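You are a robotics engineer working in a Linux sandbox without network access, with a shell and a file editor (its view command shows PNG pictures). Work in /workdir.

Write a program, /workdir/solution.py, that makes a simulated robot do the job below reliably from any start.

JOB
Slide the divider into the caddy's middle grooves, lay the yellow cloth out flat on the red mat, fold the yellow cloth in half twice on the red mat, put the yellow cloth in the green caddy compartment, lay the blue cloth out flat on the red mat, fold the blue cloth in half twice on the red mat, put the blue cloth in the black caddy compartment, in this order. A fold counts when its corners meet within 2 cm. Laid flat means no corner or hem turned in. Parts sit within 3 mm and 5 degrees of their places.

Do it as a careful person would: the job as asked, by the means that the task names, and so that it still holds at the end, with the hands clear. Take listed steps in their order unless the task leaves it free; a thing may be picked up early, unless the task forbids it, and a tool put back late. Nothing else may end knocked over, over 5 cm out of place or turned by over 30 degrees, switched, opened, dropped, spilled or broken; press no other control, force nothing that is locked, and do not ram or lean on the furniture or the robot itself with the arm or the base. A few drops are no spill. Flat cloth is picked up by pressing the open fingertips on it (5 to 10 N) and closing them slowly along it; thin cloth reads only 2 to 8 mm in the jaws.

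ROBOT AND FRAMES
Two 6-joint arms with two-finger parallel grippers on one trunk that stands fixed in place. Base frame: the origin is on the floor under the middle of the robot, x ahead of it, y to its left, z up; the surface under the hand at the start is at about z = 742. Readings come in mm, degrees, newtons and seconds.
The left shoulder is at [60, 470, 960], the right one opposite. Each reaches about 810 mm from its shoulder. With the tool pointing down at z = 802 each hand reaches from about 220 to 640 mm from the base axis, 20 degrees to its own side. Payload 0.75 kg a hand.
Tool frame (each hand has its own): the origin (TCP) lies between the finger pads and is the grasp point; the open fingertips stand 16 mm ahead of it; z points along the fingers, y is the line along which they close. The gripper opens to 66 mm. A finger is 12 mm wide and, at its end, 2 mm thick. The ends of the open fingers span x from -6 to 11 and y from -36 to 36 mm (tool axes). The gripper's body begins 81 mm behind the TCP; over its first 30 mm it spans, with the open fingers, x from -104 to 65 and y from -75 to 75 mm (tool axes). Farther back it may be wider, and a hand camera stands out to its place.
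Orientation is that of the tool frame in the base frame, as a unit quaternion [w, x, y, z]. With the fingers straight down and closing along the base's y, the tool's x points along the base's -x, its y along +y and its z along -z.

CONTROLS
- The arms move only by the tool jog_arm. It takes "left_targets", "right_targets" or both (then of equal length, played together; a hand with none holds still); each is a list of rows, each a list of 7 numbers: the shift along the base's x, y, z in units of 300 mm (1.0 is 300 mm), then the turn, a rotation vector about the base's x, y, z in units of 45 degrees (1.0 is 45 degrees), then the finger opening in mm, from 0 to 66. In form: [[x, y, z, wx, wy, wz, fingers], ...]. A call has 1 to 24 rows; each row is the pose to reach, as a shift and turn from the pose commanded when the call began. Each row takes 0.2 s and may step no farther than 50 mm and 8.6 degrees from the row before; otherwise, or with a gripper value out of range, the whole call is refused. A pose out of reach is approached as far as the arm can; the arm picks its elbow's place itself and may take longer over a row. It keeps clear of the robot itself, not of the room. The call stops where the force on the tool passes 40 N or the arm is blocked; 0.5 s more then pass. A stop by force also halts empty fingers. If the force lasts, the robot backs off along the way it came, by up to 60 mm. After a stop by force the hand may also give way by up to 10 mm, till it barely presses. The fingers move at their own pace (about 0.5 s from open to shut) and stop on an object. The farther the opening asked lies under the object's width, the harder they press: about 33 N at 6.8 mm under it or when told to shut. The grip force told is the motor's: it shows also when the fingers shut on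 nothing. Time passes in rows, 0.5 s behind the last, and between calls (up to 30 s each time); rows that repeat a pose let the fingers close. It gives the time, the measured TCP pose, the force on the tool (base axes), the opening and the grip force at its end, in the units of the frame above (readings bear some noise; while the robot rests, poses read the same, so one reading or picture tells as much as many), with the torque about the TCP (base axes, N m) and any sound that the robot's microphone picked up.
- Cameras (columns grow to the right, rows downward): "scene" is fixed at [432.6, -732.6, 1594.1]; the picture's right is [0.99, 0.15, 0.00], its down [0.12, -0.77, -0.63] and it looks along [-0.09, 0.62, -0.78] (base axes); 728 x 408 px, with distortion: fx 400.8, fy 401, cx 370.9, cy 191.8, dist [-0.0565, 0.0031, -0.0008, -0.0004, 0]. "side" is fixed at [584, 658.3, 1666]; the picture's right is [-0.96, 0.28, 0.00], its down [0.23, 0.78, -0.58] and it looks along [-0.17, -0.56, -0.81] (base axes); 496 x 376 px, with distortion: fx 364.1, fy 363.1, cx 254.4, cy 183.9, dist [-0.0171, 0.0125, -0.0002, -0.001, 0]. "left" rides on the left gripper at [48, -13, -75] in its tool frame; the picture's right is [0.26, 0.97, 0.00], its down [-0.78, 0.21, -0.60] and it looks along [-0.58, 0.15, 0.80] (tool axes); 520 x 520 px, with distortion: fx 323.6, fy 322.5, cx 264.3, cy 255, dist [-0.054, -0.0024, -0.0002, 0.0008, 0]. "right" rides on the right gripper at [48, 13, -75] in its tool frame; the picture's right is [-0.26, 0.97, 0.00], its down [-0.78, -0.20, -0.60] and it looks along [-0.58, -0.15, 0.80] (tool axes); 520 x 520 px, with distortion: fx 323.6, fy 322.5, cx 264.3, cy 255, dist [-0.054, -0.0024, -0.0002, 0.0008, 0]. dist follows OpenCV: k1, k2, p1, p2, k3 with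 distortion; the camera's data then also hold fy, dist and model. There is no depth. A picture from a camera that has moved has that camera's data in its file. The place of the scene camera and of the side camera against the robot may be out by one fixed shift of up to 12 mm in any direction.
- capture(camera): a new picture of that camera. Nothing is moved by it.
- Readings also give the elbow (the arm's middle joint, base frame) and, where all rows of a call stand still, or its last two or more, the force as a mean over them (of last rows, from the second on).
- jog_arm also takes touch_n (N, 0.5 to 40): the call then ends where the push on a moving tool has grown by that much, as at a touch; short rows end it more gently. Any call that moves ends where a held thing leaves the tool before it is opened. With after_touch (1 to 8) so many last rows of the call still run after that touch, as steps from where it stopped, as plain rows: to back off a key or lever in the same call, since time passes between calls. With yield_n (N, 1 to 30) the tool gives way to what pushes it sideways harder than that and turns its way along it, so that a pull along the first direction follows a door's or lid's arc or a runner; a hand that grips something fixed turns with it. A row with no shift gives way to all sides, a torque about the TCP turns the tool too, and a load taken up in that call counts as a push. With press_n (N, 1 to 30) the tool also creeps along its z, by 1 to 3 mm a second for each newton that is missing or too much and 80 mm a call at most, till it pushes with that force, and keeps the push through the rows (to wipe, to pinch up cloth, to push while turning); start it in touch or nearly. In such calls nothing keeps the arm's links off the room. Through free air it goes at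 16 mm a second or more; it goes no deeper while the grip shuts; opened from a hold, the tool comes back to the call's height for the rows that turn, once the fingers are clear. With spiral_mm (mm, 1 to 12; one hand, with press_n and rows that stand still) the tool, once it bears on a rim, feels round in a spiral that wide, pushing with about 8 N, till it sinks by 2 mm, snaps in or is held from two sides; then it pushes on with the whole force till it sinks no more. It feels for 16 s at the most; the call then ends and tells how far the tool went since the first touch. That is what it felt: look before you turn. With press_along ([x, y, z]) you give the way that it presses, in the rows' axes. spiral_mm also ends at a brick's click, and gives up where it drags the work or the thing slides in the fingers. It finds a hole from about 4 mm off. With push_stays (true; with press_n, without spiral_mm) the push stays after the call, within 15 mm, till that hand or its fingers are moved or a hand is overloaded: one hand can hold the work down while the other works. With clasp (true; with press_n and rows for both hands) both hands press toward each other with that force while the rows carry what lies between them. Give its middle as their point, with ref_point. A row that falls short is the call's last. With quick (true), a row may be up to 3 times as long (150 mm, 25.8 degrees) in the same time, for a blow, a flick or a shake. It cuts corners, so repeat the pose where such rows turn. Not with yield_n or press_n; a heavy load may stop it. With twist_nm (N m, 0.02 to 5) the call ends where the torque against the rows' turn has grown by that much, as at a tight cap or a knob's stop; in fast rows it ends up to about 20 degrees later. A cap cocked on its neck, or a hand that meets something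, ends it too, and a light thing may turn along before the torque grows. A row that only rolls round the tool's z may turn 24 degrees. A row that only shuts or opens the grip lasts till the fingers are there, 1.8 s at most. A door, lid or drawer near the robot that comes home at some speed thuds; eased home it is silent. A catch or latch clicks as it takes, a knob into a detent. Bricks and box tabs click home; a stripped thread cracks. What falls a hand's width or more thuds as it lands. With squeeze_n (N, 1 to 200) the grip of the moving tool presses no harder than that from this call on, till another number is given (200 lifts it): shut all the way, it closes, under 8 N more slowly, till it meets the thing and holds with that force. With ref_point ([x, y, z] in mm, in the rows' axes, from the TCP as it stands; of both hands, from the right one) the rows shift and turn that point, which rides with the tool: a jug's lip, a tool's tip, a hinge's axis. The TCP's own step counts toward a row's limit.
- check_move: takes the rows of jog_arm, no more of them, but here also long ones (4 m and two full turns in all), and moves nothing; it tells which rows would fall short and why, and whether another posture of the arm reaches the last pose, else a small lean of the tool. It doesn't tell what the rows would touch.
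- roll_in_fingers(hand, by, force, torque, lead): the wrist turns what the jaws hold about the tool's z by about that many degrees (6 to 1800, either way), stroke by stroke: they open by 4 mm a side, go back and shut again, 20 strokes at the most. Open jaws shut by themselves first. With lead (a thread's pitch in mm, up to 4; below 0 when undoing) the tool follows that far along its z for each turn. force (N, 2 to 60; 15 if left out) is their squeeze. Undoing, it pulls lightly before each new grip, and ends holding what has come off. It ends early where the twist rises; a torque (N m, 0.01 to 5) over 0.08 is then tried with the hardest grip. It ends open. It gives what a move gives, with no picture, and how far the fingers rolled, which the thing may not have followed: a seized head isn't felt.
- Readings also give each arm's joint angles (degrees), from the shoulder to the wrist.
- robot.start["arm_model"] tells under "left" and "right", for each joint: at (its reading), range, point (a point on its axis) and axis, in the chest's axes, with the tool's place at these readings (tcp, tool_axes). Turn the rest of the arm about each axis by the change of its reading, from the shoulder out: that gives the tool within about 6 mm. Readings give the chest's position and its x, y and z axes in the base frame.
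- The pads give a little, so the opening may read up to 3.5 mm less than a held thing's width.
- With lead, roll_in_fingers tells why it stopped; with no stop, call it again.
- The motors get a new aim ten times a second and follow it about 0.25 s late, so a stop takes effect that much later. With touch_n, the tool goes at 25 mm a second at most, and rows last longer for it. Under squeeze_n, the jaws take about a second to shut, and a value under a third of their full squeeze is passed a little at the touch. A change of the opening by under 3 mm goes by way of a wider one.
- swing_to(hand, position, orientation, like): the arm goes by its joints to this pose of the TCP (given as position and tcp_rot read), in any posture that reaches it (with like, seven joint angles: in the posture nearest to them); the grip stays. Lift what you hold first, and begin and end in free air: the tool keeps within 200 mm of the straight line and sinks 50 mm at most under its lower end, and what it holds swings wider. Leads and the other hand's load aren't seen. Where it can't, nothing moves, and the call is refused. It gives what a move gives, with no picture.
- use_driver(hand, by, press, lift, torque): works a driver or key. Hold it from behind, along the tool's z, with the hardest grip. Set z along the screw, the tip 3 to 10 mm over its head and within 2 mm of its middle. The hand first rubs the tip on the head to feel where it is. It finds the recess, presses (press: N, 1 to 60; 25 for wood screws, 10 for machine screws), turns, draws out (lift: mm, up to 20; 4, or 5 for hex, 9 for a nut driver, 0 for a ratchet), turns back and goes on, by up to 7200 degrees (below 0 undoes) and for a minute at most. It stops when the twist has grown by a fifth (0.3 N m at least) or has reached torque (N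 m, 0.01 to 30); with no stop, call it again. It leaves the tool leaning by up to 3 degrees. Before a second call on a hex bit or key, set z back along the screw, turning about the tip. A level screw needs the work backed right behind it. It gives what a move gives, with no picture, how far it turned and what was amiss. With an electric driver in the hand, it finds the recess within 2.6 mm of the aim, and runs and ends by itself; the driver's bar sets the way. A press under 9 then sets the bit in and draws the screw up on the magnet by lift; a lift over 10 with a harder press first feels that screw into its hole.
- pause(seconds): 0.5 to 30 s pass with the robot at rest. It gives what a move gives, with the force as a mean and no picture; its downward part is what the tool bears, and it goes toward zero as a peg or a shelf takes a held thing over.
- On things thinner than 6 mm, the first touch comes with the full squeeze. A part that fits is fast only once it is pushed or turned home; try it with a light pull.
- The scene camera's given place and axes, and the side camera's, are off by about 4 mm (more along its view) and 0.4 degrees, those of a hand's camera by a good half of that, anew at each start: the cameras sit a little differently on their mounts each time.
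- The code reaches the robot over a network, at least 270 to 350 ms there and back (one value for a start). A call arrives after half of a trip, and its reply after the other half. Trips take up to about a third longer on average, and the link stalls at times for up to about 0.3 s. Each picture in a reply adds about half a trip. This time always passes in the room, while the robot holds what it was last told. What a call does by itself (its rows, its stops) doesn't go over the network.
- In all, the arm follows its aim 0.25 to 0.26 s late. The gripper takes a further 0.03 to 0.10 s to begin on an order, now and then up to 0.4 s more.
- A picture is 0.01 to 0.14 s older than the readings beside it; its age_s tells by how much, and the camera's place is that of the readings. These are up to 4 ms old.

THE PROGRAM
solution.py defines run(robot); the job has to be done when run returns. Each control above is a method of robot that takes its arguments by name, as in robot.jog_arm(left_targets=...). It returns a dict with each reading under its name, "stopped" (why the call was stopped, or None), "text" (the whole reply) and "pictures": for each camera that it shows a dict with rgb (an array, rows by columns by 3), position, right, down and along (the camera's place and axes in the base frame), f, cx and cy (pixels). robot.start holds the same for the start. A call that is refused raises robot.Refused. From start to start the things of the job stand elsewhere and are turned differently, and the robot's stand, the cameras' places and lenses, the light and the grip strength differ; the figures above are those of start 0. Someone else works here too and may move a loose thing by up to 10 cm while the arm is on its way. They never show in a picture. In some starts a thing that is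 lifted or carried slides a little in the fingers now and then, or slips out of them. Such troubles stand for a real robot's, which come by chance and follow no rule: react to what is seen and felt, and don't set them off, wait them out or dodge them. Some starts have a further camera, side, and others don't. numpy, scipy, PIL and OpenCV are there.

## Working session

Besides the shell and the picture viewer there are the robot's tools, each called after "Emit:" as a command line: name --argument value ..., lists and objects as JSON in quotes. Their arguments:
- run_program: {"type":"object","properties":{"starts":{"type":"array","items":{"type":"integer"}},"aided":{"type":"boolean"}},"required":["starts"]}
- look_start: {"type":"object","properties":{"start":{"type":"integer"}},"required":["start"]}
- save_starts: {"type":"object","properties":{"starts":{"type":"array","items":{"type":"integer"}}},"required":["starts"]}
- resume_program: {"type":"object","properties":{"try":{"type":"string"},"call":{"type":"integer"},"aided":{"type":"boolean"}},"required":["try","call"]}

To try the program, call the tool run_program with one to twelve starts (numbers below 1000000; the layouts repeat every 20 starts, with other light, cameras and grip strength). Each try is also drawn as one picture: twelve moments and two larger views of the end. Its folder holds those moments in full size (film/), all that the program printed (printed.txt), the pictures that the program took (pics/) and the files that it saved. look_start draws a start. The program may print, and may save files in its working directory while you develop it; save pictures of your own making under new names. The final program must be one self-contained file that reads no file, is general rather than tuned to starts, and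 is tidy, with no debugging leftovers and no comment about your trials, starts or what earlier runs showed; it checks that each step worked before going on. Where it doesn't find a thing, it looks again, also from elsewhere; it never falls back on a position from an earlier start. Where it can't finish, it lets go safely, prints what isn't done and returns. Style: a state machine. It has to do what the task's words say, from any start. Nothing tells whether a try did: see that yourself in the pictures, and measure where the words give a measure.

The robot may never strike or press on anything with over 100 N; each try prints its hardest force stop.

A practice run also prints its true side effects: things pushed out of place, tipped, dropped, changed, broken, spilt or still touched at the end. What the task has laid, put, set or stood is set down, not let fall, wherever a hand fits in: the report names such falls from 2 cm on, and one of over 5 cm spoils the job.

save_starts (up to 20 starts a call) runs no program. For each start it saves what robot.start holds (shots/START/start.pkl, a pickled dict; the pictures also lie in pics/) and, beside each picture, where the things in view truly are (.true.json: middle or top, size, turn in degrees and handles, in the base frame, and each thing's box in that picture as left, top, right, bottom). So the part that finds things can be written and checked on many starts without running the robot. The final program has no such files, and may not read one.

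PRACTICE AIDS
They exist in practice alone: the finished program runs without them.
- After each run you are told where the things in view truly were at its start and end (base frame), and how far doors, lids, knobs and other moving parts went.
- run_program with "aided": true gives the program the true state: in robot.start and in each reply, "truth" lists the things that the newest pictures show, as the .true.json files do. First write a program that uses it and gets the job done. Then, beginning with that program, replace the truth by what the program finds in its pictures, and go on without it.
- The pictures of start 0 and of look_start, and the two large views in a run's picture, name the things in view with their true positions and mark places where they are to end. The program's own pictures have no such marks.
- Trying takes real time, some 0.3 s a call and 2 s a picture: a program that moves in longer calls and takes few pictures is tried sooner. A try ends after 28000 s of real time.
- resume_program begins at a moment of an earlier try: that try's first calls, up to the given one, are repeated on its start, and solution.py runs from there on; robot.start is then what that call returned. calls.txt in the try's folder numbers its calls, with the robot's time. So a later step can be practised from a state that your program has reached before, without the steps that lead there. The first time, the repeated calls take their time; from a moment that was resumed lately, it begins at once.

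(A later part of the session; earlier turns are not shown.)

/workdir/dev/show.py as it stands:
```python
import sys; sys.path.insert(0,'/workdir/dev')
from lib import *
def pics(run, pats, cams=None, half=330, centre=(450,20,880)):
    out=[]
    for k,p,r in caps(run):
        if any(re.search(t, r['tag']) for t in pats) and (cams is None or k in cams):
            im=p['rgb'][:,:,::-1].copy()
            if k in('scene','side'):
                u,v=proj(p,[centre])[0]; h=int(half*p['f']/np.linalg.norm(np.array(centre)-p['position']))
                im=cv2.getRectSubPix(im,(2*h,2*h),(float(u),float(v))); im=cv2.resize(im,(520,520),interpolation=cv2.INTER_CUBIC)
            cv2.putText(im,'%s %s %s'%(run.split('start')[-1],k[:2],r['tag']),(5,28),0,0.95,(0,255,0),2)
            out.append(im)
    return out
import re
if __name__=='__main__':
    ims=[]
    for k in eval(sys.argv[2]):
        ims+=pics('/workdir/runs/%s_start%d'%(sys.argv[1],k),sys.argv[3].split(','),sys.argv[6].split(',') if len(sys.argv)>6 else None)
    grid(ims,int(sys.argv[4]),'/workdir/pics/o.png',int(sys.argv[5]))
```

```bash
cd /workdir/runs; for k in 258 259 261 262 264 265 267; do echo "--- $k"; grep -E "PINCH (y|b):(fold_once|take_hem|take_crease|take_packet|peel)|== (y|b):(fold_once|check_once|take_hem|take_crease|fold_twice|check_twice|peel|take_packet)" 033_start$k/trace.txt | cut -c1-200; done; echo; cat 033_start268/trace.txt | cut -c1-200 | head -30
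```

```text
--- 258
PINCH y:fold_once1 True [('left', 1.8, 32.5, [4.8, -2.2, 1.1]), ('right', 1.9, 32.9, [-1.2, 2.9, -1.2])]
== y:fold_once1 -> check_once t=602 real=1944  
== y:check_once1 -> bare_hem t=606 real=1954 44.3k [138 292 146 299] b[3 6 8 5] 
PINCH y:take_hem1 True [('right', 1.2, 32.8, [0.1, 2.2, -1.1])]
== y:take_hem1 -> take_crease t=634 real=2044  
PINCH y:take_crease1 True [('left', 1.7, 34.3, [1.6, -0.6, 0.5])]
== y:take_crease1 -> fold_twice t=660 real=2166  
== y:fold_twice1 -> check_twice t=668 real=2211  
== y:check_twice1 -> peel t=681 real=2226 22.3k [157 141 126 136] b[12  7  8  6] [1.0, 28.0]
PINCH y:peel1 True [('right', 1.9, 22.4, [0.6, 3.2, 0.7])]
== y:peel1 -> draw_out t=706 real=2317  
PINCH y:fold_once2 True [('left', 1.9, 33.1, [4.8, -1.7, 0.9]), ('right', 1.9, 31.0, [1.3, 3.1, -1.0])]
== y:fold_once2 -> check_once t=883 real=2929  
== y:check_once2 -> bare_hem t=888 real=2936 44.3k [140 293 143 302] b[3 8 3 3] 
PINCH y:take_hem2 True [('right', 1.5, 26.2, [-0.4, 1.1, -0.9])]
== y:take_hem2 -> take_crease t=915 real=2995  
PINCH y:take_crease2 False [('left', 0.0, 25.8, [0.7, -0.3, 0.5])]
PINCH y:take_crease2 True [('left', 1.2, 33.7, [5.4, -0.2, 1.2])]
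== y:take_crease2 -> fold_twice t=950 real=3149  
== y:fold_twice2 -> check_twice t=959 real=3187  
== y:check_twice2 -> take_packet t=971 real=3201 23.0k [151 150 130 146] b[ 4  5  5 12] [0.0, 9.0]
PINCH y:take_packet1 True [('right', 2.9, 32.6, [-19.5, 3.0, 0.1])]
== y:take_packet1 -> stow t=1000 real=3248  
--- 259
PINCH y:fold_once1 True [('left', 2.0, 22.0, [3.3, -3.2, -0.1]), ('right', 1.9, 21.7, [2.7, 1.0, 0.2])]
== y:fold_once1 -> check_once t=470 real=1184  
== y:check_once1 -> bare_hem t=475 real=1191 44.4k [143 291 145 300] b[4 5 5 3] 
PINCH y:take_hem1 True [('right', 1.7, 22.1, [7.5, 0.2, -0.1])]
== y:take_hem1 -> take_crease t=502 real=1258  
PINCH y:take_crease1 True [('left', 2.2, 22.1, [0.2, -2.9, -0.6])]
== y:take_crease1 -> fold_twice t=522 real=1339  
== y:fold_twice1 -> inspect t=531 real=1381  
--- 261
PINCH y:fold_once1 True [('left', 1.8, 28.7, [-0.9, -1.2, -1.7]), ('right', 1.8, 29.2, [2.9, 0.4, -0.5])]
== y:fold_once1 -> check_once t=522 real=1599  
== y:check_once1 -> bare_hem t=527 real=1606 43.3k [135 295 144 298] b[6 8 3 3] 
PINCH y:take_hem1 True [('right', 1.6, 33.2, [4.0, 1.6, -0.8])]
== y:take_hem1 -> take_crease t=556 real=1675  
PINCH y:take_crease1 False [('left', 0.1, 31.3, [-2.3, -0.5, -2.0])]
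PINCH y:take_crease1 True [('left', 1.9, 18.5, [-0.6, -3.3, -1.4])]
== y:take_crease1 -> fold_twice t=603 real=1896  
== y:fold_twice1 -> check_twice t=612 real=1946  
== y:check_twice1 -> take_packet t=624 real=1964 24.2k [142 146 134 151] b[ 4  5 12 25] [-0.0, 1.0]
PINCH y:take_packet1 False [('right', 0.3, 25.7, [-19.8, 2.0, 0.7])]
== y:take_packet1 -> check_twice t=655 real=2043  
== y:check_twice2 -> take_packet t=666 real=2060 24.1k [143 147 129 158] b[ 4  9  6 23] [-0.0, 1.0]
PINCH y:take_packet2 False [('right', 0.1, 25.4, [-16.5, -0.3, 0.6])]
== y:take_packet2 -> check_twice t=697 real=2121  
== y:check_twice3 -> take_packet t=709 real=2137 22.6k [145 143 121 153] b[ 4 12  7 22] [-0.0, 2.0]
PINCH y:take_packet3 True [('right', 1.8, 33.0, [-17.3, 1.7, 0.9])]
== y:take_packet3 -> peel t=741 real=2207  
PINCH y:peel1 True [('right', 4.0, 32.8, [1.1, 0.1, 1.9])]
== y:peel1 -> draw_out t=768 real=2290  
--- 262
PINCH y:fold_once1 True [('left', 1.9, 28.7, [3.0, -1.3, 0.2]), ('right', 1.7, 27.9, [2.6, 1.5, -0.1])]
== y:fold_once1 -> check_once t=286 real=863  
== y:check_once1 -> bare_hem t=291 real=871 44.9k [141 298 144 302] b[3 7 3 4] 
PINCH y:take_hem1 False [('right', 0.1, 21.5, [8.7, 2.2, 0.1])]
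PINCH y:take_hem1 False [('right', 0.5, 4.1, [6.5, 1.1, -0.9])]
PINCH y:take_hem1 True [('right', 1.1, 28.4, [9.0, 3.2, 0.3])]
== y:take_hem1 -> check_once t=385 real=1176  
== y:check_once2 -> inspect t=388 real=1181 41.5k [152 247 135 298] b[17 21  3 19] 
--- 264
PINCH y:fold_once1 True [('left', 1.9, 26.6, [3.0, -0.4, 1.4]), ('right', 2.0, 30.9, [2.6, 3.5, -0.3])]
== y:fold_once1 -> check_once t=519 real=1357  
== y:check_once1 -> bare_hem t=524 real=1364 44.0k [143 291 144 298] b[ 3  6  3 39] 
PINCH y:take_hem1 True [('right', 1.6, 31.2, [1.0, 0.7, 0.2])]
== y:take_hem1 -> take_crease t=551 real=1431  
PINCH y:take_crease1 True [('left', 9.1, 26.4, [0.9, 0.3, 0.9])]
PINCH y:take_crease1 True [('left', 1.9, 31.2, [1.6, -1.8, 1.3])]
== y:take_crease1 -> fold_twice t=597 real=1601  
== y:fold_twice1 -> check_twice t=606 real=1644  
== y:check_twice1 -> take_packet t=618 real=1660 23.4k [154 144 138 148] b[9 5 4 5] [1.0, 11.0]
PINCH y:take_packet1 True [('right', 3.5, 21.8, [-18.0, 5.0, 0.6])]
== y:take_packet1 -> stow t=648 real=1731  
PINCH b:fold_once1 True [('left', 1.8, 31.0, [2.5, -1.5, 1.0]), ('right', 1.8, 31.0, [0.8, 0.3, -0.6])]
== b:fold_once1 -> check_once t=1035 real=2949  
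== b:check_once1 -> bare_hem t=1040 real=2958 42.4k [132 298 142 302] b[ 2  8  2 37] 
PINCH b:take_hem1 True [('right', 1.5, 30.7, [0.8, 1.2, -0.1])]
== b:take_hem1 -> take_crease t=1074 real=3041  
PINCH b:take_crease1 True [('left', 1.4, 31.1, [0.2, -2.4, 0.8])]
== b:take_crease1 -> fold_twice t=1105 real=3155  
== b:fold_twice1 -> check_twice t=1114 real=3195  
== b:check_twice1 -> peel t=1121 real=3206 23.5k [161 139 136 137] b[12  6  7  5] 
PINCH b:peel1 True [('right', 2.1, 31.2, [0.3, 0.8, 1.5])]
== b:peel1 -> draw_out t=1140 real=3244  
--- 265
PINCH y:fold_once1 True [('left', 1.9, 31.9, [2.9, -1.6, 1.2]), ('right', 1.8, 33.1, [0.0, 1.1, -1.2])]
== y:fold_once1 -> inspect t=382 real=1208  
PINCH y:fold_once2 True [('left', 1.8, 33.1, [4.0, -2.5, 1.0]), ('right', 1.9, 32.8, [1.1, 3.0, -0.6])]
== y:fold_once2 -> check_once t=978 real=3284  
== y:check_once1 -> bare_hem t=983 real=3291 44.3k [135 296 145 298] b[2 6 4 6] 
PINCH y:take_hem1 True [('right', 1.7, 21.6, [2.2, 3.3, -0.3])]
== y:take_hem1 -> take_crease t=1012 real=3351  
== y:take_crease1 -> give_up t=1012 real=3351  
--- 267
PINCH y:fold_once1 True [('left', 2.0, 20.7, [2.9, -2.1, 0.8]), ('right', 1.9, 21.5, [1.8, 0.8, -0.6])]
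== y:fold_once1 -> check_once t=312 real=981  
== y:check_once1 -> bare_hem t=316 real=991 44.7k [141 294 145 301] b[3 5 3 4] 
PINCH y:take_hem1 True [('right', 1.8, 20.2, [3.1, 0.5, -0.6])]
== y:take_hem1 -> take_crease t=350 real=1080  
PINCH y:take_crease1 True [('left', 1.7, 20.5, [-0.9, -0.6, 0.2])]
== y:take_crease1 -> fold_twice t=370 real=1159  
== y:fold_twice1 -> check_twice t=378 real=1202  
== y:check_twice1 -> take_packet t=390 real=1218 23.4k [146 144 135 150] b[11  6  7  7] [0.0, 3.0]
PINCH y:take_packet1 True [('right', 4.0, 21.6, [-19.3, 7.4, 0.7])]
== y:take_packet1 -> stow t=420 real=1290  
PINCH b:fold_once1 True [('left', 2.1, 17.9, [2.2, -4.8, 0.6]), ('right', 2.0, 20.9, [3.4, 1.0, -0.6])]
== b:fold_once1 -> check_once t=704 real=2140  
== b:check_once1 -> bare_hem t=708 real=2148 43.4k [135 295 144 301] b[3 7 2 4] 
PINCH b:take_hem1 False [('right', 0.0, 15.6, [7.0, -3.6, -0.5])]
PINCH b:take_hem1 False [('right', 0.1, 10.7, [8.2, 1.6, -0.4])]
PINCH b:take_hem1 False [('right', 0.3, 16.1, [-1.6, 8.8, -0.3])]
== b:take_hem1 -> check_once t=771 real=2330  
== b:check_once2 -> peel t=773 real=2338 43.1k [146 273 145 298] b[13  8  2  6] 
PINCH b:peel1 True [('right', 1.7, 21.4, [1.8, 5.8, 0.1])]
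== b:peel1 -> draw_out t=797 real=2405  
== b:fold_once2 -> give_up t=1202 real=3351  

#3 d:find_mat1 _logged_cal.calibrate t=3.6 n6   | l tip[243.9 159.4 905.4] aim[241.2 158.7 900. ] yaw-35 lean[ 1. -1.] F[0. 0. 3.] o66.3 g0 | r tip[ 238.2 -181.2  902. ] aim[ 240.4 -181.3  900. ] yaw3
#6 d:find_mat1 _logged_cal.calibrate t=7.2 n8   | l tip[345.8 187.3 876.7] aim[351.6 188.1 879.5] yaw-70 lean[ 17. -16.] F[ 3. -4.  0.] o66.3 g0 | r tip[ 350.3 -210.4  887.4] aim[ 350.2 -211.9  879.7]
#9 d:find_mat1 _logged_cal.calibrate t=11.4 n11   | l tip[561.4 195.4 894.8] aim[561.5 197.9 899. ] yaw-135 lean[ 4. -3.] F[-12.   4.  -2.] o66.3 g0 | r tip[ 555.3 -220.5  889.7] aim[ 560.1 -222.3  89
#12 d:find_mat1 _logged_cal.calibrate t=14.3 n5   | l tip[445.3 211.2 955.8] aim[441.5 208.4 959. ] yaw-106 lean[0. 1.] F[ 8. -6.  1.] o66.3 g0 | r tip[ 449.2 -237.3  954.3] aim[ 440.1 -232.2  959.5] 
#15 d:find_mat1 _logged_cal.calibrate t=17.9 n7   | l tip[ 281.9  188.2 1064.4] aim[ 282.   188.8 1062.9] yaw-62 lean[1. 2.] F[ 4. -2.  2.] o66.3 g0 | r tip[ 281.4 -206.2 1069.2] aim[ 280.4 -211.8 106
calibrated [390.8 -11.7] [  0.5   0.3  -0.8  -2.9  -2.5  -3.7 -19.7  -6.4  -0.6  -0.3  -0.   -1.4   0.   -0.1  -0. ] [ -0.7  -0.1  -0.5   2.9   0.9  -0.1  -8.  -14.9  -1.4  -1.6  -0.3   2.3   0.1  -0.
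== d:find_mat1 -> set_divider t=18 real=48  
#20 d:find1  t=21.2 n1   | r tip[ 279.6 -208.7 1069.4] aim[ 281.2 -206.9 1069. ] yaw62 lean[ 1. -2.] F[ 1.  1. -0.] o66.1 g0
#21 d:find1 see_caddy t=24.1 n10   | r tip[ 313.5 -319.3 1067.7] aim[ 317.7 -317.  1065. ] yaw0 lean[-17.  -1.] F[-6. -2. -3.] o66.1 g0
#23 d:find1 see_caddy t=28.6 n15   | r tip[ 392.  -430.2 1043.7] aim[ 389.6 -433.3 1044.6] yaw89 lean[ -2. -14.] F[7. 3. 3.] o66.1 g0
#26 d:find1 survey t=32.8 n5   | r tip[ 313.  -280.5  962. ] aim[ 310.5 -274.7  956.7] yaw81 lean[ 1. -0.] F[4. 4. 1.] o66.1 g0
#28 d:find1 survey t=35.1 n4   | r tip[ 294.4 -336.   934.4] aim[ 300.  -338.2  936.4] yaw80 lean[ 4. 25.] F[5. 3. 1.] o66.1 g0
== d:find1 -> grasp t=35 real=72  
#30 d:grasp1  t=40.0 n15   | r tip[ 311.2 -263.   855.6] aim[ 312.9 -256.9  856.7] yaw-8 lean[-0. -1.] F[-3. -4. -0.] o66.1 g0
#32 d:grasp1 <genexpr> t=42.1 n3   | r tip[ 316.8 -253.8  809.2] aim[ 312.9 -256.8  803.8] yaw-8 lean[ 1. -0.] F[1. 0. 3.] o36.4 g0
#33 d:grasp1 <genexpr> t=43.3 n2   | r tip[ 311.2 -253.8  775.1] aim[ 312.9 -256.8  775.9] yaw-8 lean[0. 0.] F[1. 2. 2.] o36.4 g0
#34 d:grasp1 <genexpr> t=44.4 n1   | r tip[ 310.5 -256.1  766.9] aim[ 312.9 -256.7  766.9] yaw-8 lean[-0.  0.] F[0. 1. 2.] o36.4 g0
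#35 d:grasp1 <genexpr> t=45.4 n1   | r tip[ 311.  -258.3  760.2] aim[ 312.9 -256.7  761.9] yaw-8 lean[-1. -0.] F[-2. -1.  3.] o36.4 g0
#36 d:grasp1 shut t=47.1 n3   | r tip[ 311.4 -258.8  759.8] aim[ 311.  -258.3  760.2] yaw-8 lean[-0. -0.] F[-2. -2.  2.] o5.0 g26
== d:grasp1 -> carry t=47 real=86  
#37 d:carry1 draw_up.lift t=48.5 n3   | r tip[ 314.3 -258.5  783.7] aim[ 316.6 -254.8  791.7] yaw-8 lean[-1. -1.] F[ 0.  1. -4.] o5.0 g26
#38 d:carry1 draw_up t=50.1 n3   | r tip[ 314.5 -258.3  823.6] aim[ 314.1 -259.1  823.4] yaw-8 lean[-1. -1.] F[-0.  0. -5.] o5.0 g26
#39 d:carry1  t=52.3 n15 stopped in row 7 (right hand): the held thing left the tool; the commanded pose   | r tip[ 344.  -337.5  828.4] aim[ 394.4 -501.7  831.6] yaw26 lean[-2.  1.] F[-4. -1. -0.] o0
   MOVE d:carry1  stopped in row 7 (right hand): the held thing left the tool; the commanded pose is now the measured one
#40 d:carry1 still_held.shut t=53.8 n3   | r tip[ 343.7 -336.2  828.8] aim[ 344.  -337.5  828.4] yaw26 lean[-2.  1.] F[-3. -3.  1.] o0.1 g19
== d:carry1 -> find t=54 real=95  
#41 d:find2  t=55.3 n1   | r tip[ 343.6 -337.5  827.9] aim[ 343.4 -336.7  828.5] yaw26 lean[-2.  0.] F[-4. -1.  0.] o65.8 g0
#42 d:find2 see_caddy t=57.5 n6   | r tip[ 302.5 -278.  1060.2] aim[ 298.3 -278.7 1065. ] yaw-0 lean[-18.  -1.] F[-5. -4. -3.] o65.8 g0
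#44 d:find2 see_caddy t=62.0 n15   | r tip[ 370.7 -388.9 1046.5] aim[ 370.1 -395.  1044.6] yaw90 lean[ -2. -15.] F[6. 5. 2.] o65.8 g0
#47 d:find2 survey t=65.2 n3   | r tip[ 322.  -323.2  960.8] aim[ 321.8 -316.9  956.7] yaw90 lean[-0.  0.] F[ 6.  2. -0.] o65.8 g0
```

View /workdir/runs/033_start268/film.png

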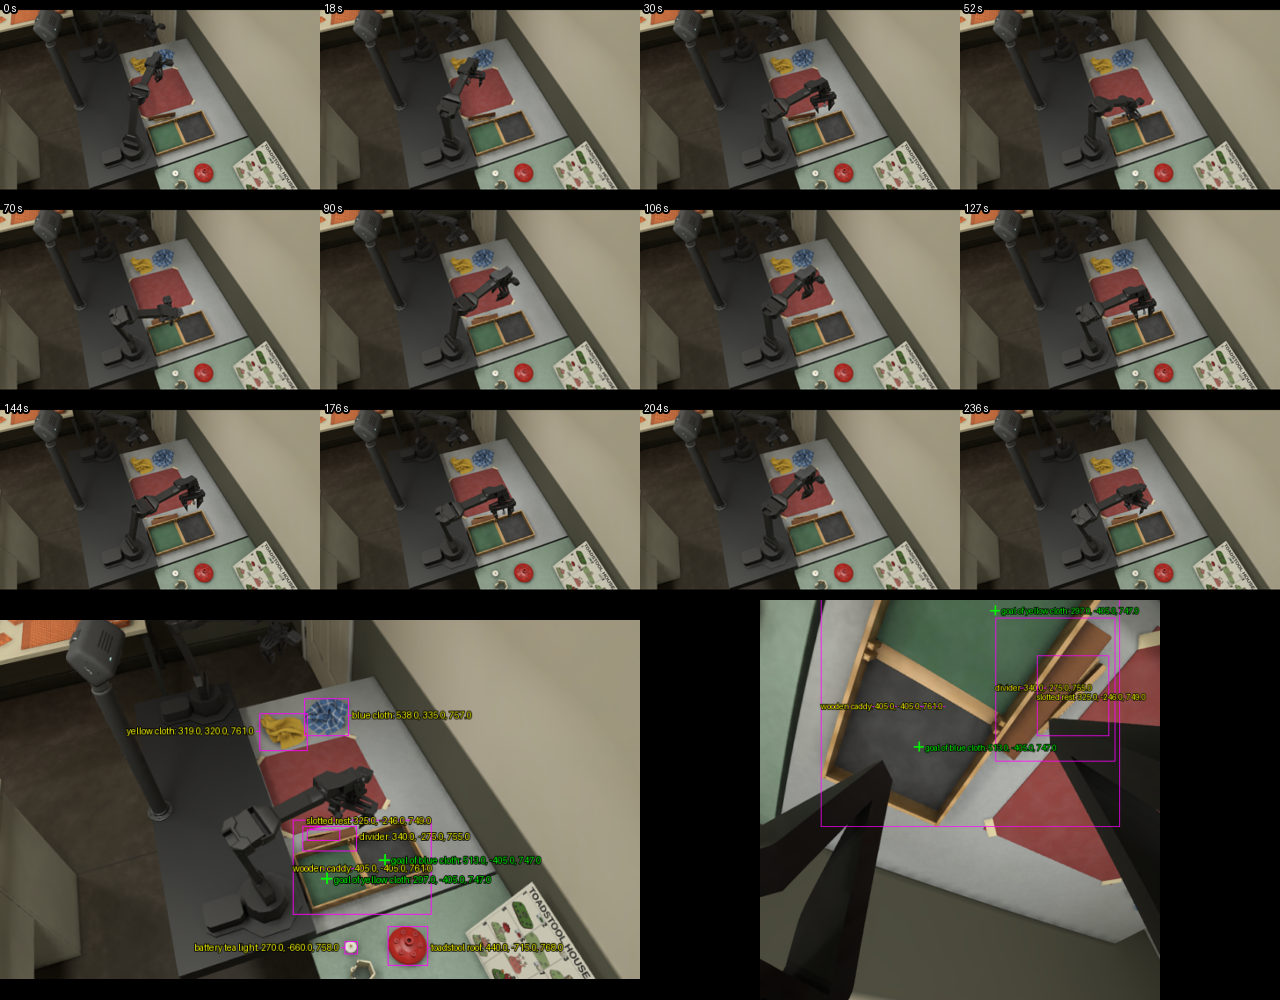

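```bash
cd /workdir/runs; grep -h "MOVE" 033_start*/trace.txt | cut -c1-200; echo; grep -E "y:(fold_twice1|take_crease1)" 033_start259/trace.txt | cut -c1-330; echo;  grep -E "y:(fold_once1)" 033_start265/trace.txt | cut -c1-330; grep -l "left the tool" 0[23]*_start*/trace.txt | head -30; grep -h "MOVE.*left the tool" 0[23]*_start*/trace.txt | cut -c1-120
```

```text
   MOVE y:fold_twice1 lay stopped in row 11 (right hand): the held thing left the tool; the commanded pose is now the measured one
   MOVE y:take_tail7 see the other arm is in the way
   MOVE y:take_tail8 see the other arm is in the way
   MOVE y:fold_once1 lay out of reach
   MOVE y:fold_once1 start_again.let_go out of reach
   MOVE d:carry1  stopped in row 7 (right hand): the held thing left the tool; the commanded pose is now the measured one

#256 y:take_crease1  t=508.1 n24   | l tip[430.4 231.3 927.4] aim[433.2 230.3 924.6] yaw31 lean[-2. -7.] F[ 5. -4.  1.] o47.8 g0
#257 y:take_crease1  t=511.6 n13   | l tip[424.4 135.5 843.2] aim[427.4 129.  842.8] yaw92 lean[  0. -12.] F[-6.  4.  1.] o40.2 g0
#259 y:take_crease1 pinch.pinch.touch_down t=514.1 n4   | l tip[450.1  96.1 785.5] aim[444.1  97.  780.8] yaw91 lean[ 1. -7.] F[ 2. -2.  2.] o40.2 g0
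#260 y:take_crease1 pinch.pinch.touch_down t=515.7 n4   | l tip[436.   96.2 762.6] aim[436.1  97.1 761.8] yaw91 lean[ 0. -7.] F[ 1. -1.  3.] o40.2 g0
#261 y:take_crease1 pinch.pinch.touch_down t=517.4 n4   | l tip[428.3  96.9 743. ] aim[428.   97.1 742.8] yaw91 lean[ 0. -7.] F[ 1. -1.  2.] o40.2 g0
#262 y:take_crease1 pinch.pinch t=521.9 n14   | l tip[428.1  94.  742.4] aim[428.3  96.9 743. ] yaw91 lean[ 0. -7.] F[ 4. -2. 10.] o2.2 g22
PINCH y:take_crease1 True [('left', 2.2, 22.1, [0.2, -2.9, -0.6])]
== y:take_crease1 -> fold_twice t=522 real=1339  
#263 y:fold_twice1 lay t=525.2 n12   | l tip[243.2  33.5 886.7] aim[246.1  33.2 900.8] yaw88 lean[ -1. -12.] F[ 4. -8.  0.] o2.2 g22 | r tip[ 255.  -115.6  909.8] aim[ 245.9 -117.4  900.4] yaw87 lean[ 2. 14.] F[ 4.  5. -1.] o1.7 g22
#264 y:fold_twice1 lay t=528.8 n11 stopped in row 11 (right hand): the held thing left the tool; the commanded pose  | l tip[460.7  38.6 754.5] aim[465.8  34.  753.1] yaw88 lean[ -8. -17.] F[ 7. -6. -1.] o2.2 g22 | r tip[ 459.  -118.6  751.8] aim[ 465.4 -118.2  752.4] yaw87 lean[-9. 14.] F[ 3.  1. -1.] o0.0 g17
   MOVE y:fold_twice1 lay stopped in row 11 (right hand): the held thing left the tool; the commanded pose is now the measured one
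#265 y:fold_twice1 start_again.let_go t=531.2 n6   | l tip[463.8  52.3 813.5] aim[467.1  51.6 826.9] yaw89 lean[-10. -16.] F[-1.  0. -4.] o65.6 g0 | r tip[ 461.  -127.4  813.1] aim[ 465.6 -129.8  824. ] yaw88 lean[-10.  13.] F[-1. -0. -4.] o66.1 g0
== y:fold_twice1 -> inspect t=531 real=1381  

#181 y:fold_once1 look_closer t=346.2 n8   | l tip[440.1 140.8 856.2] aim[444.5 138.3 842.9] yaw-90 lean[2. 0.] F[1. 0. 2.] o47.6 g0 | r tip[ 447.2 -135.4  861.8] aim[ 449.5 -134.5  842.9] yaw92 lean[ 2. -0.] F[2. 0. 3.] o47.4 g0
#184 y:fold_once1 pinch_surely.pinch.pinch.touch_down t=349.4 n4   | l tip[462.9 137.9 781.4] aim[460.6 139.2 780.9] yaw-89 lean[-1.  0.] F[-0.  0.  2.] o47.6 g0 | r tip[ 467.7 -137.6  779.5] aim[ 465.7 -136.1  780.9] yaw91 lean[-0.  0.] F[1. 0. 2.] o47.4 g0
#185 y:fold_once1 pinch_surely.pinch.pinch.touch_down t=351.0 n4   | l tip[453.7 139.1 761.2] aim[452.6 138.6 762. ] yaw-89 lean[-0. -0.] F[ 2. -1.  2.] o47.6 g0 | r tip[ 457.2 -136.   759.4] aim[ 457.6 -135.5  761.9] yaw91 lean[-0.  0.] F[3. 1. 2.] o47.4 g0
#186 y:fold_once1 pinch_surely.pinch.pinch.touch_down t=352.5 n3   | l tip[444.6 138.2 744.5] aim[444.6 138.  743. ] yaw-89 lean[-0.  0.] F[ 1. -1.  3.] o47.6 g0 | r tip[ 449.7 -135.8  744.3] aim[ 449.6 -134.9  742.9] yaw91 lean[-0.  0.] F[2. 0. 3.] o47.4 g0
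#187 y:fold_once1 pinch_surely.pinch.pinch t=361.1 n14   | l tip[446.3 136.7 743.9] aim[444.6 138.2 744.5] yaw-89 lean[ 0. -0.] F[ 3. -1.  9.] o5.2 g4 | r tip[ 449.8 -133.6  741.7] aim[ 449.7 -135.8  744.3] yaw91 lean[0. 0.] F[ 2.  1. 11.] o1.8 g33
#188 y:fold_once1 pinch_surely.pinch.pinch t=364.4 n3   | l tip[447.7 136.4 744.2] aim[446.3 136.7 743.9] yaw-89 lean[ 0. -0.] F[ 3. -2.  0.] o1.9 g32
PINCH y:fold_once1 True [('left', 1.9, 31.9, [2.9, -1.6, 1.2]), ('right', 1.8, 33.1, [0.0, 1.1, -1.2])]
#189 y:fold_once1 lay t=370.1 n24   | l tip[564.5 -86.8 884.6] aim[570.5 -89.5 905. ] yaw-175 lean[ 41. -44.] F[-10.  11.   2.] o2.0 g32 | r tip[ 294.5 -108.2  894.2] aim[ 292.1 -106.4  904. ] yaw4 lean[-1. -1.] F[ 4.  4. -1.] o1.7 g34
#190 y:fold_once1 lay t=371.6 n12  REACH | l tip[567.7 -99.9 910. ] aim[ 571.  -105.   901.1] yaw-177 lean[ 38. -42.] F[-3.  2.  2.] o2.0 g32 | r tip[ 294.2 -106.9  899.9] aim[ 288.9 -105.1  900.9] yaw4 lean[ 0. -0.] F[ 7.  6. -1.] o1.7 g33
#191 y:fold_once1 lay t=372.7 n11  REACH | l tip[565.9 -97.5 893.8] aim[ 571.  -105.   901.1] yaw-177 lean[ 37. -41.] F[ 3. -5. -1.] o2.0 g32 | r tip[ 292.5 -105.8  902.2] aim[ 288.9 -105.1  900.9] yaw3 lean[ 0. -0.] F[ 7.  6. -1.] o1.7 g33
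#192 y:fold_once1 lay t=374.0 n11  REACH | l tip[564.7 -96.3 883.4] aim[ 571.  -105.   901.1] yaw-177 lean[ 36. -40.] F[ 0. -1. -3.] o2.0 g33 | r tip[ 291.7 -106.1  902.4] aim[ 288.9 -105.1  900.9] yaw3 lean[ 0. -0.] F[ 5.  4. -1.] o1.7 g33
#193 y:fold_once1 lay t=375.1 n11  REACH | l tip[563.9 -96.  892. ] aim[ 571.  -105.   901.1] yaw-177 lean[ 36. -40.] F[-4.  2. -1.] o2.0 g33 | r tip[ 290.6 -105.7  902.6] aim[ 288.9 -105.1  900.9] yaw3 lean[0. 0.] F[ 7.  7. -2.] o1.7 g33
   MOVE y:fold_once1 lay out of reach
#194 y:fold_once1 start_again.let_go t=377.1 n11  REACH | l tip[563.5 -91.8 823.9] aim[539.3 -68.9 816.4] yaw-177 lean[ 37. -41.] F[-11.  12.   2.] o2.0 g32 | r tip[ 290.  -104.1  806.1] aim[ 290.4 -105.9  834.9] yaw3 lean[1. 1.] F[2. 1. 2.] o1.7 g33
#195 y:fold_once1 start_again.let_go t=378.1 n7  REACH | l tip[566.6 -91.1 826.3] aim[539.3 -68.9 816.4] yaw-177 lean[ 38. -41.] F[ 2. -2.  3.] o32.9 g0 | r tip[ 290.3 -104.3  781.9] aim[ 290.4 -105.9  834.9] yaw3 lean[0. 1.] F[1. 0. 2.] o33.1 g0
#196 y:fold_once1 start_again.let_go t=379.1 n7  REACH | l tip[566.7 -90.6 822.1] aim[539.3 -68.9 816.4] yaw-177 lean[ 38. -41.] F[ 1. -2.  2.] o32.9 g0 | r tip[ 289.2 -105.2  770.5] aim[ 290.4 -105.9  834.9] yaw3 lean[-0.  0.] F[ 1. -0.  3.] o33.1 g0
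#197 y:fold_once1 start_again.let_go t=380.3 n7  REACH | l tip[565.3 -88.7 813.9] aim[539.3 -68.9 816.4] yaw-177 lean[ 38. -41.] F[ 2. -2.  2.] o32.9 g0 | r tip[ 289.6 -105.5  765.1] aim[ 290.4 -105.9  834.9] yaw3 lean[0. 0.] F[0. 1. 3.] o33.1 g0
   MOVE y:fold_once1 start_again.let_go out of reach
#198 y:fold_once1 start_again.let_go t=382.3 n5   | l tip[562.9 -86.8 836.3] aim[565.2 -88.8 863.9] yaw-177 lean[ 36. -40.] F[-1. -1. -3.] o66.1 g0 | r tip[ 282.  -113.6  802.2] aim[ 289.2 -105.2  815.2] yaw3 lean[-1. -1.] F[-0. -1. -4.] o65.9 g0
== y:fold_once1 -> inspect t=382 real=1208  
020_start109/trace.txt
020_start114/trace.txt
020_start115/trace.txt
020_start118/trace.txt
020_start119/trace.txt
021_start120/trace.txt
021_start121/trace.txt
021_start122/trace.txt
021_start124/trace.txt
021_start126/trace.txt
022_start127/trace.txt
022_start134/trace.txt
022_start135/trace.txt
022_start137/trace.txt
022_start139/trace.txt
022_start141/trace.txt
023_start143/trace.txt
023_start146/trace.txt
023_start147/trace.txt
023_start148/trace.txt
023_start149/trace.txt
023_start150/trace.txt
023_start151/trace.txt
023_start152/trace.txt
023_start153/trace.txt
025_start168/trace.txt
026_start180/trace.txt
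026_start181/trace.txt
026_start184/trace.txt
026_start188/trace.txt
   MOVE y:fold_twice1 lay stopped in row 4 (right hand): the held thing left the tool; the commanded pose is now the mea
   MOVE y:fold_once1 fold_once.lay stopped in row 10 (left hand): the held thing left the tool; the commanded pose is no
   MOVE b:fold_twice1 fold_twice.lay_doubled.lift.follow.follow stopped in row 11 (left hand): the held thing left the t
   MOVE y:fold_twice1 fold_twice.lay_doubled.lift.follow.follow stopped in row 12 (left hand): the held thing left the t
   MOVE b:fold_twice1 fold_twice.lay_doubled.lower.follow.follow stopped in row 4 (left hand): the held thing left the t
   MOVE y:fold_twice1 lay stopped in row 11 (right hand): the held thing left the tool; the commanded pose is now the me
   MOVE d:carry1  stopped in row 7 (right hand): the held thing left the tool; the commanded pose is now the measured on
```

```bash
cd /workdir/dev; rm -f ../pics/o.png; python show.py 033 "[259,261]" "y:inspect1[2-9],y:take_tail([5-9]|[2-3]) ,y:peel,y:take_any[2-4]" 7 270 scene,side
```

```text
(no output)
```

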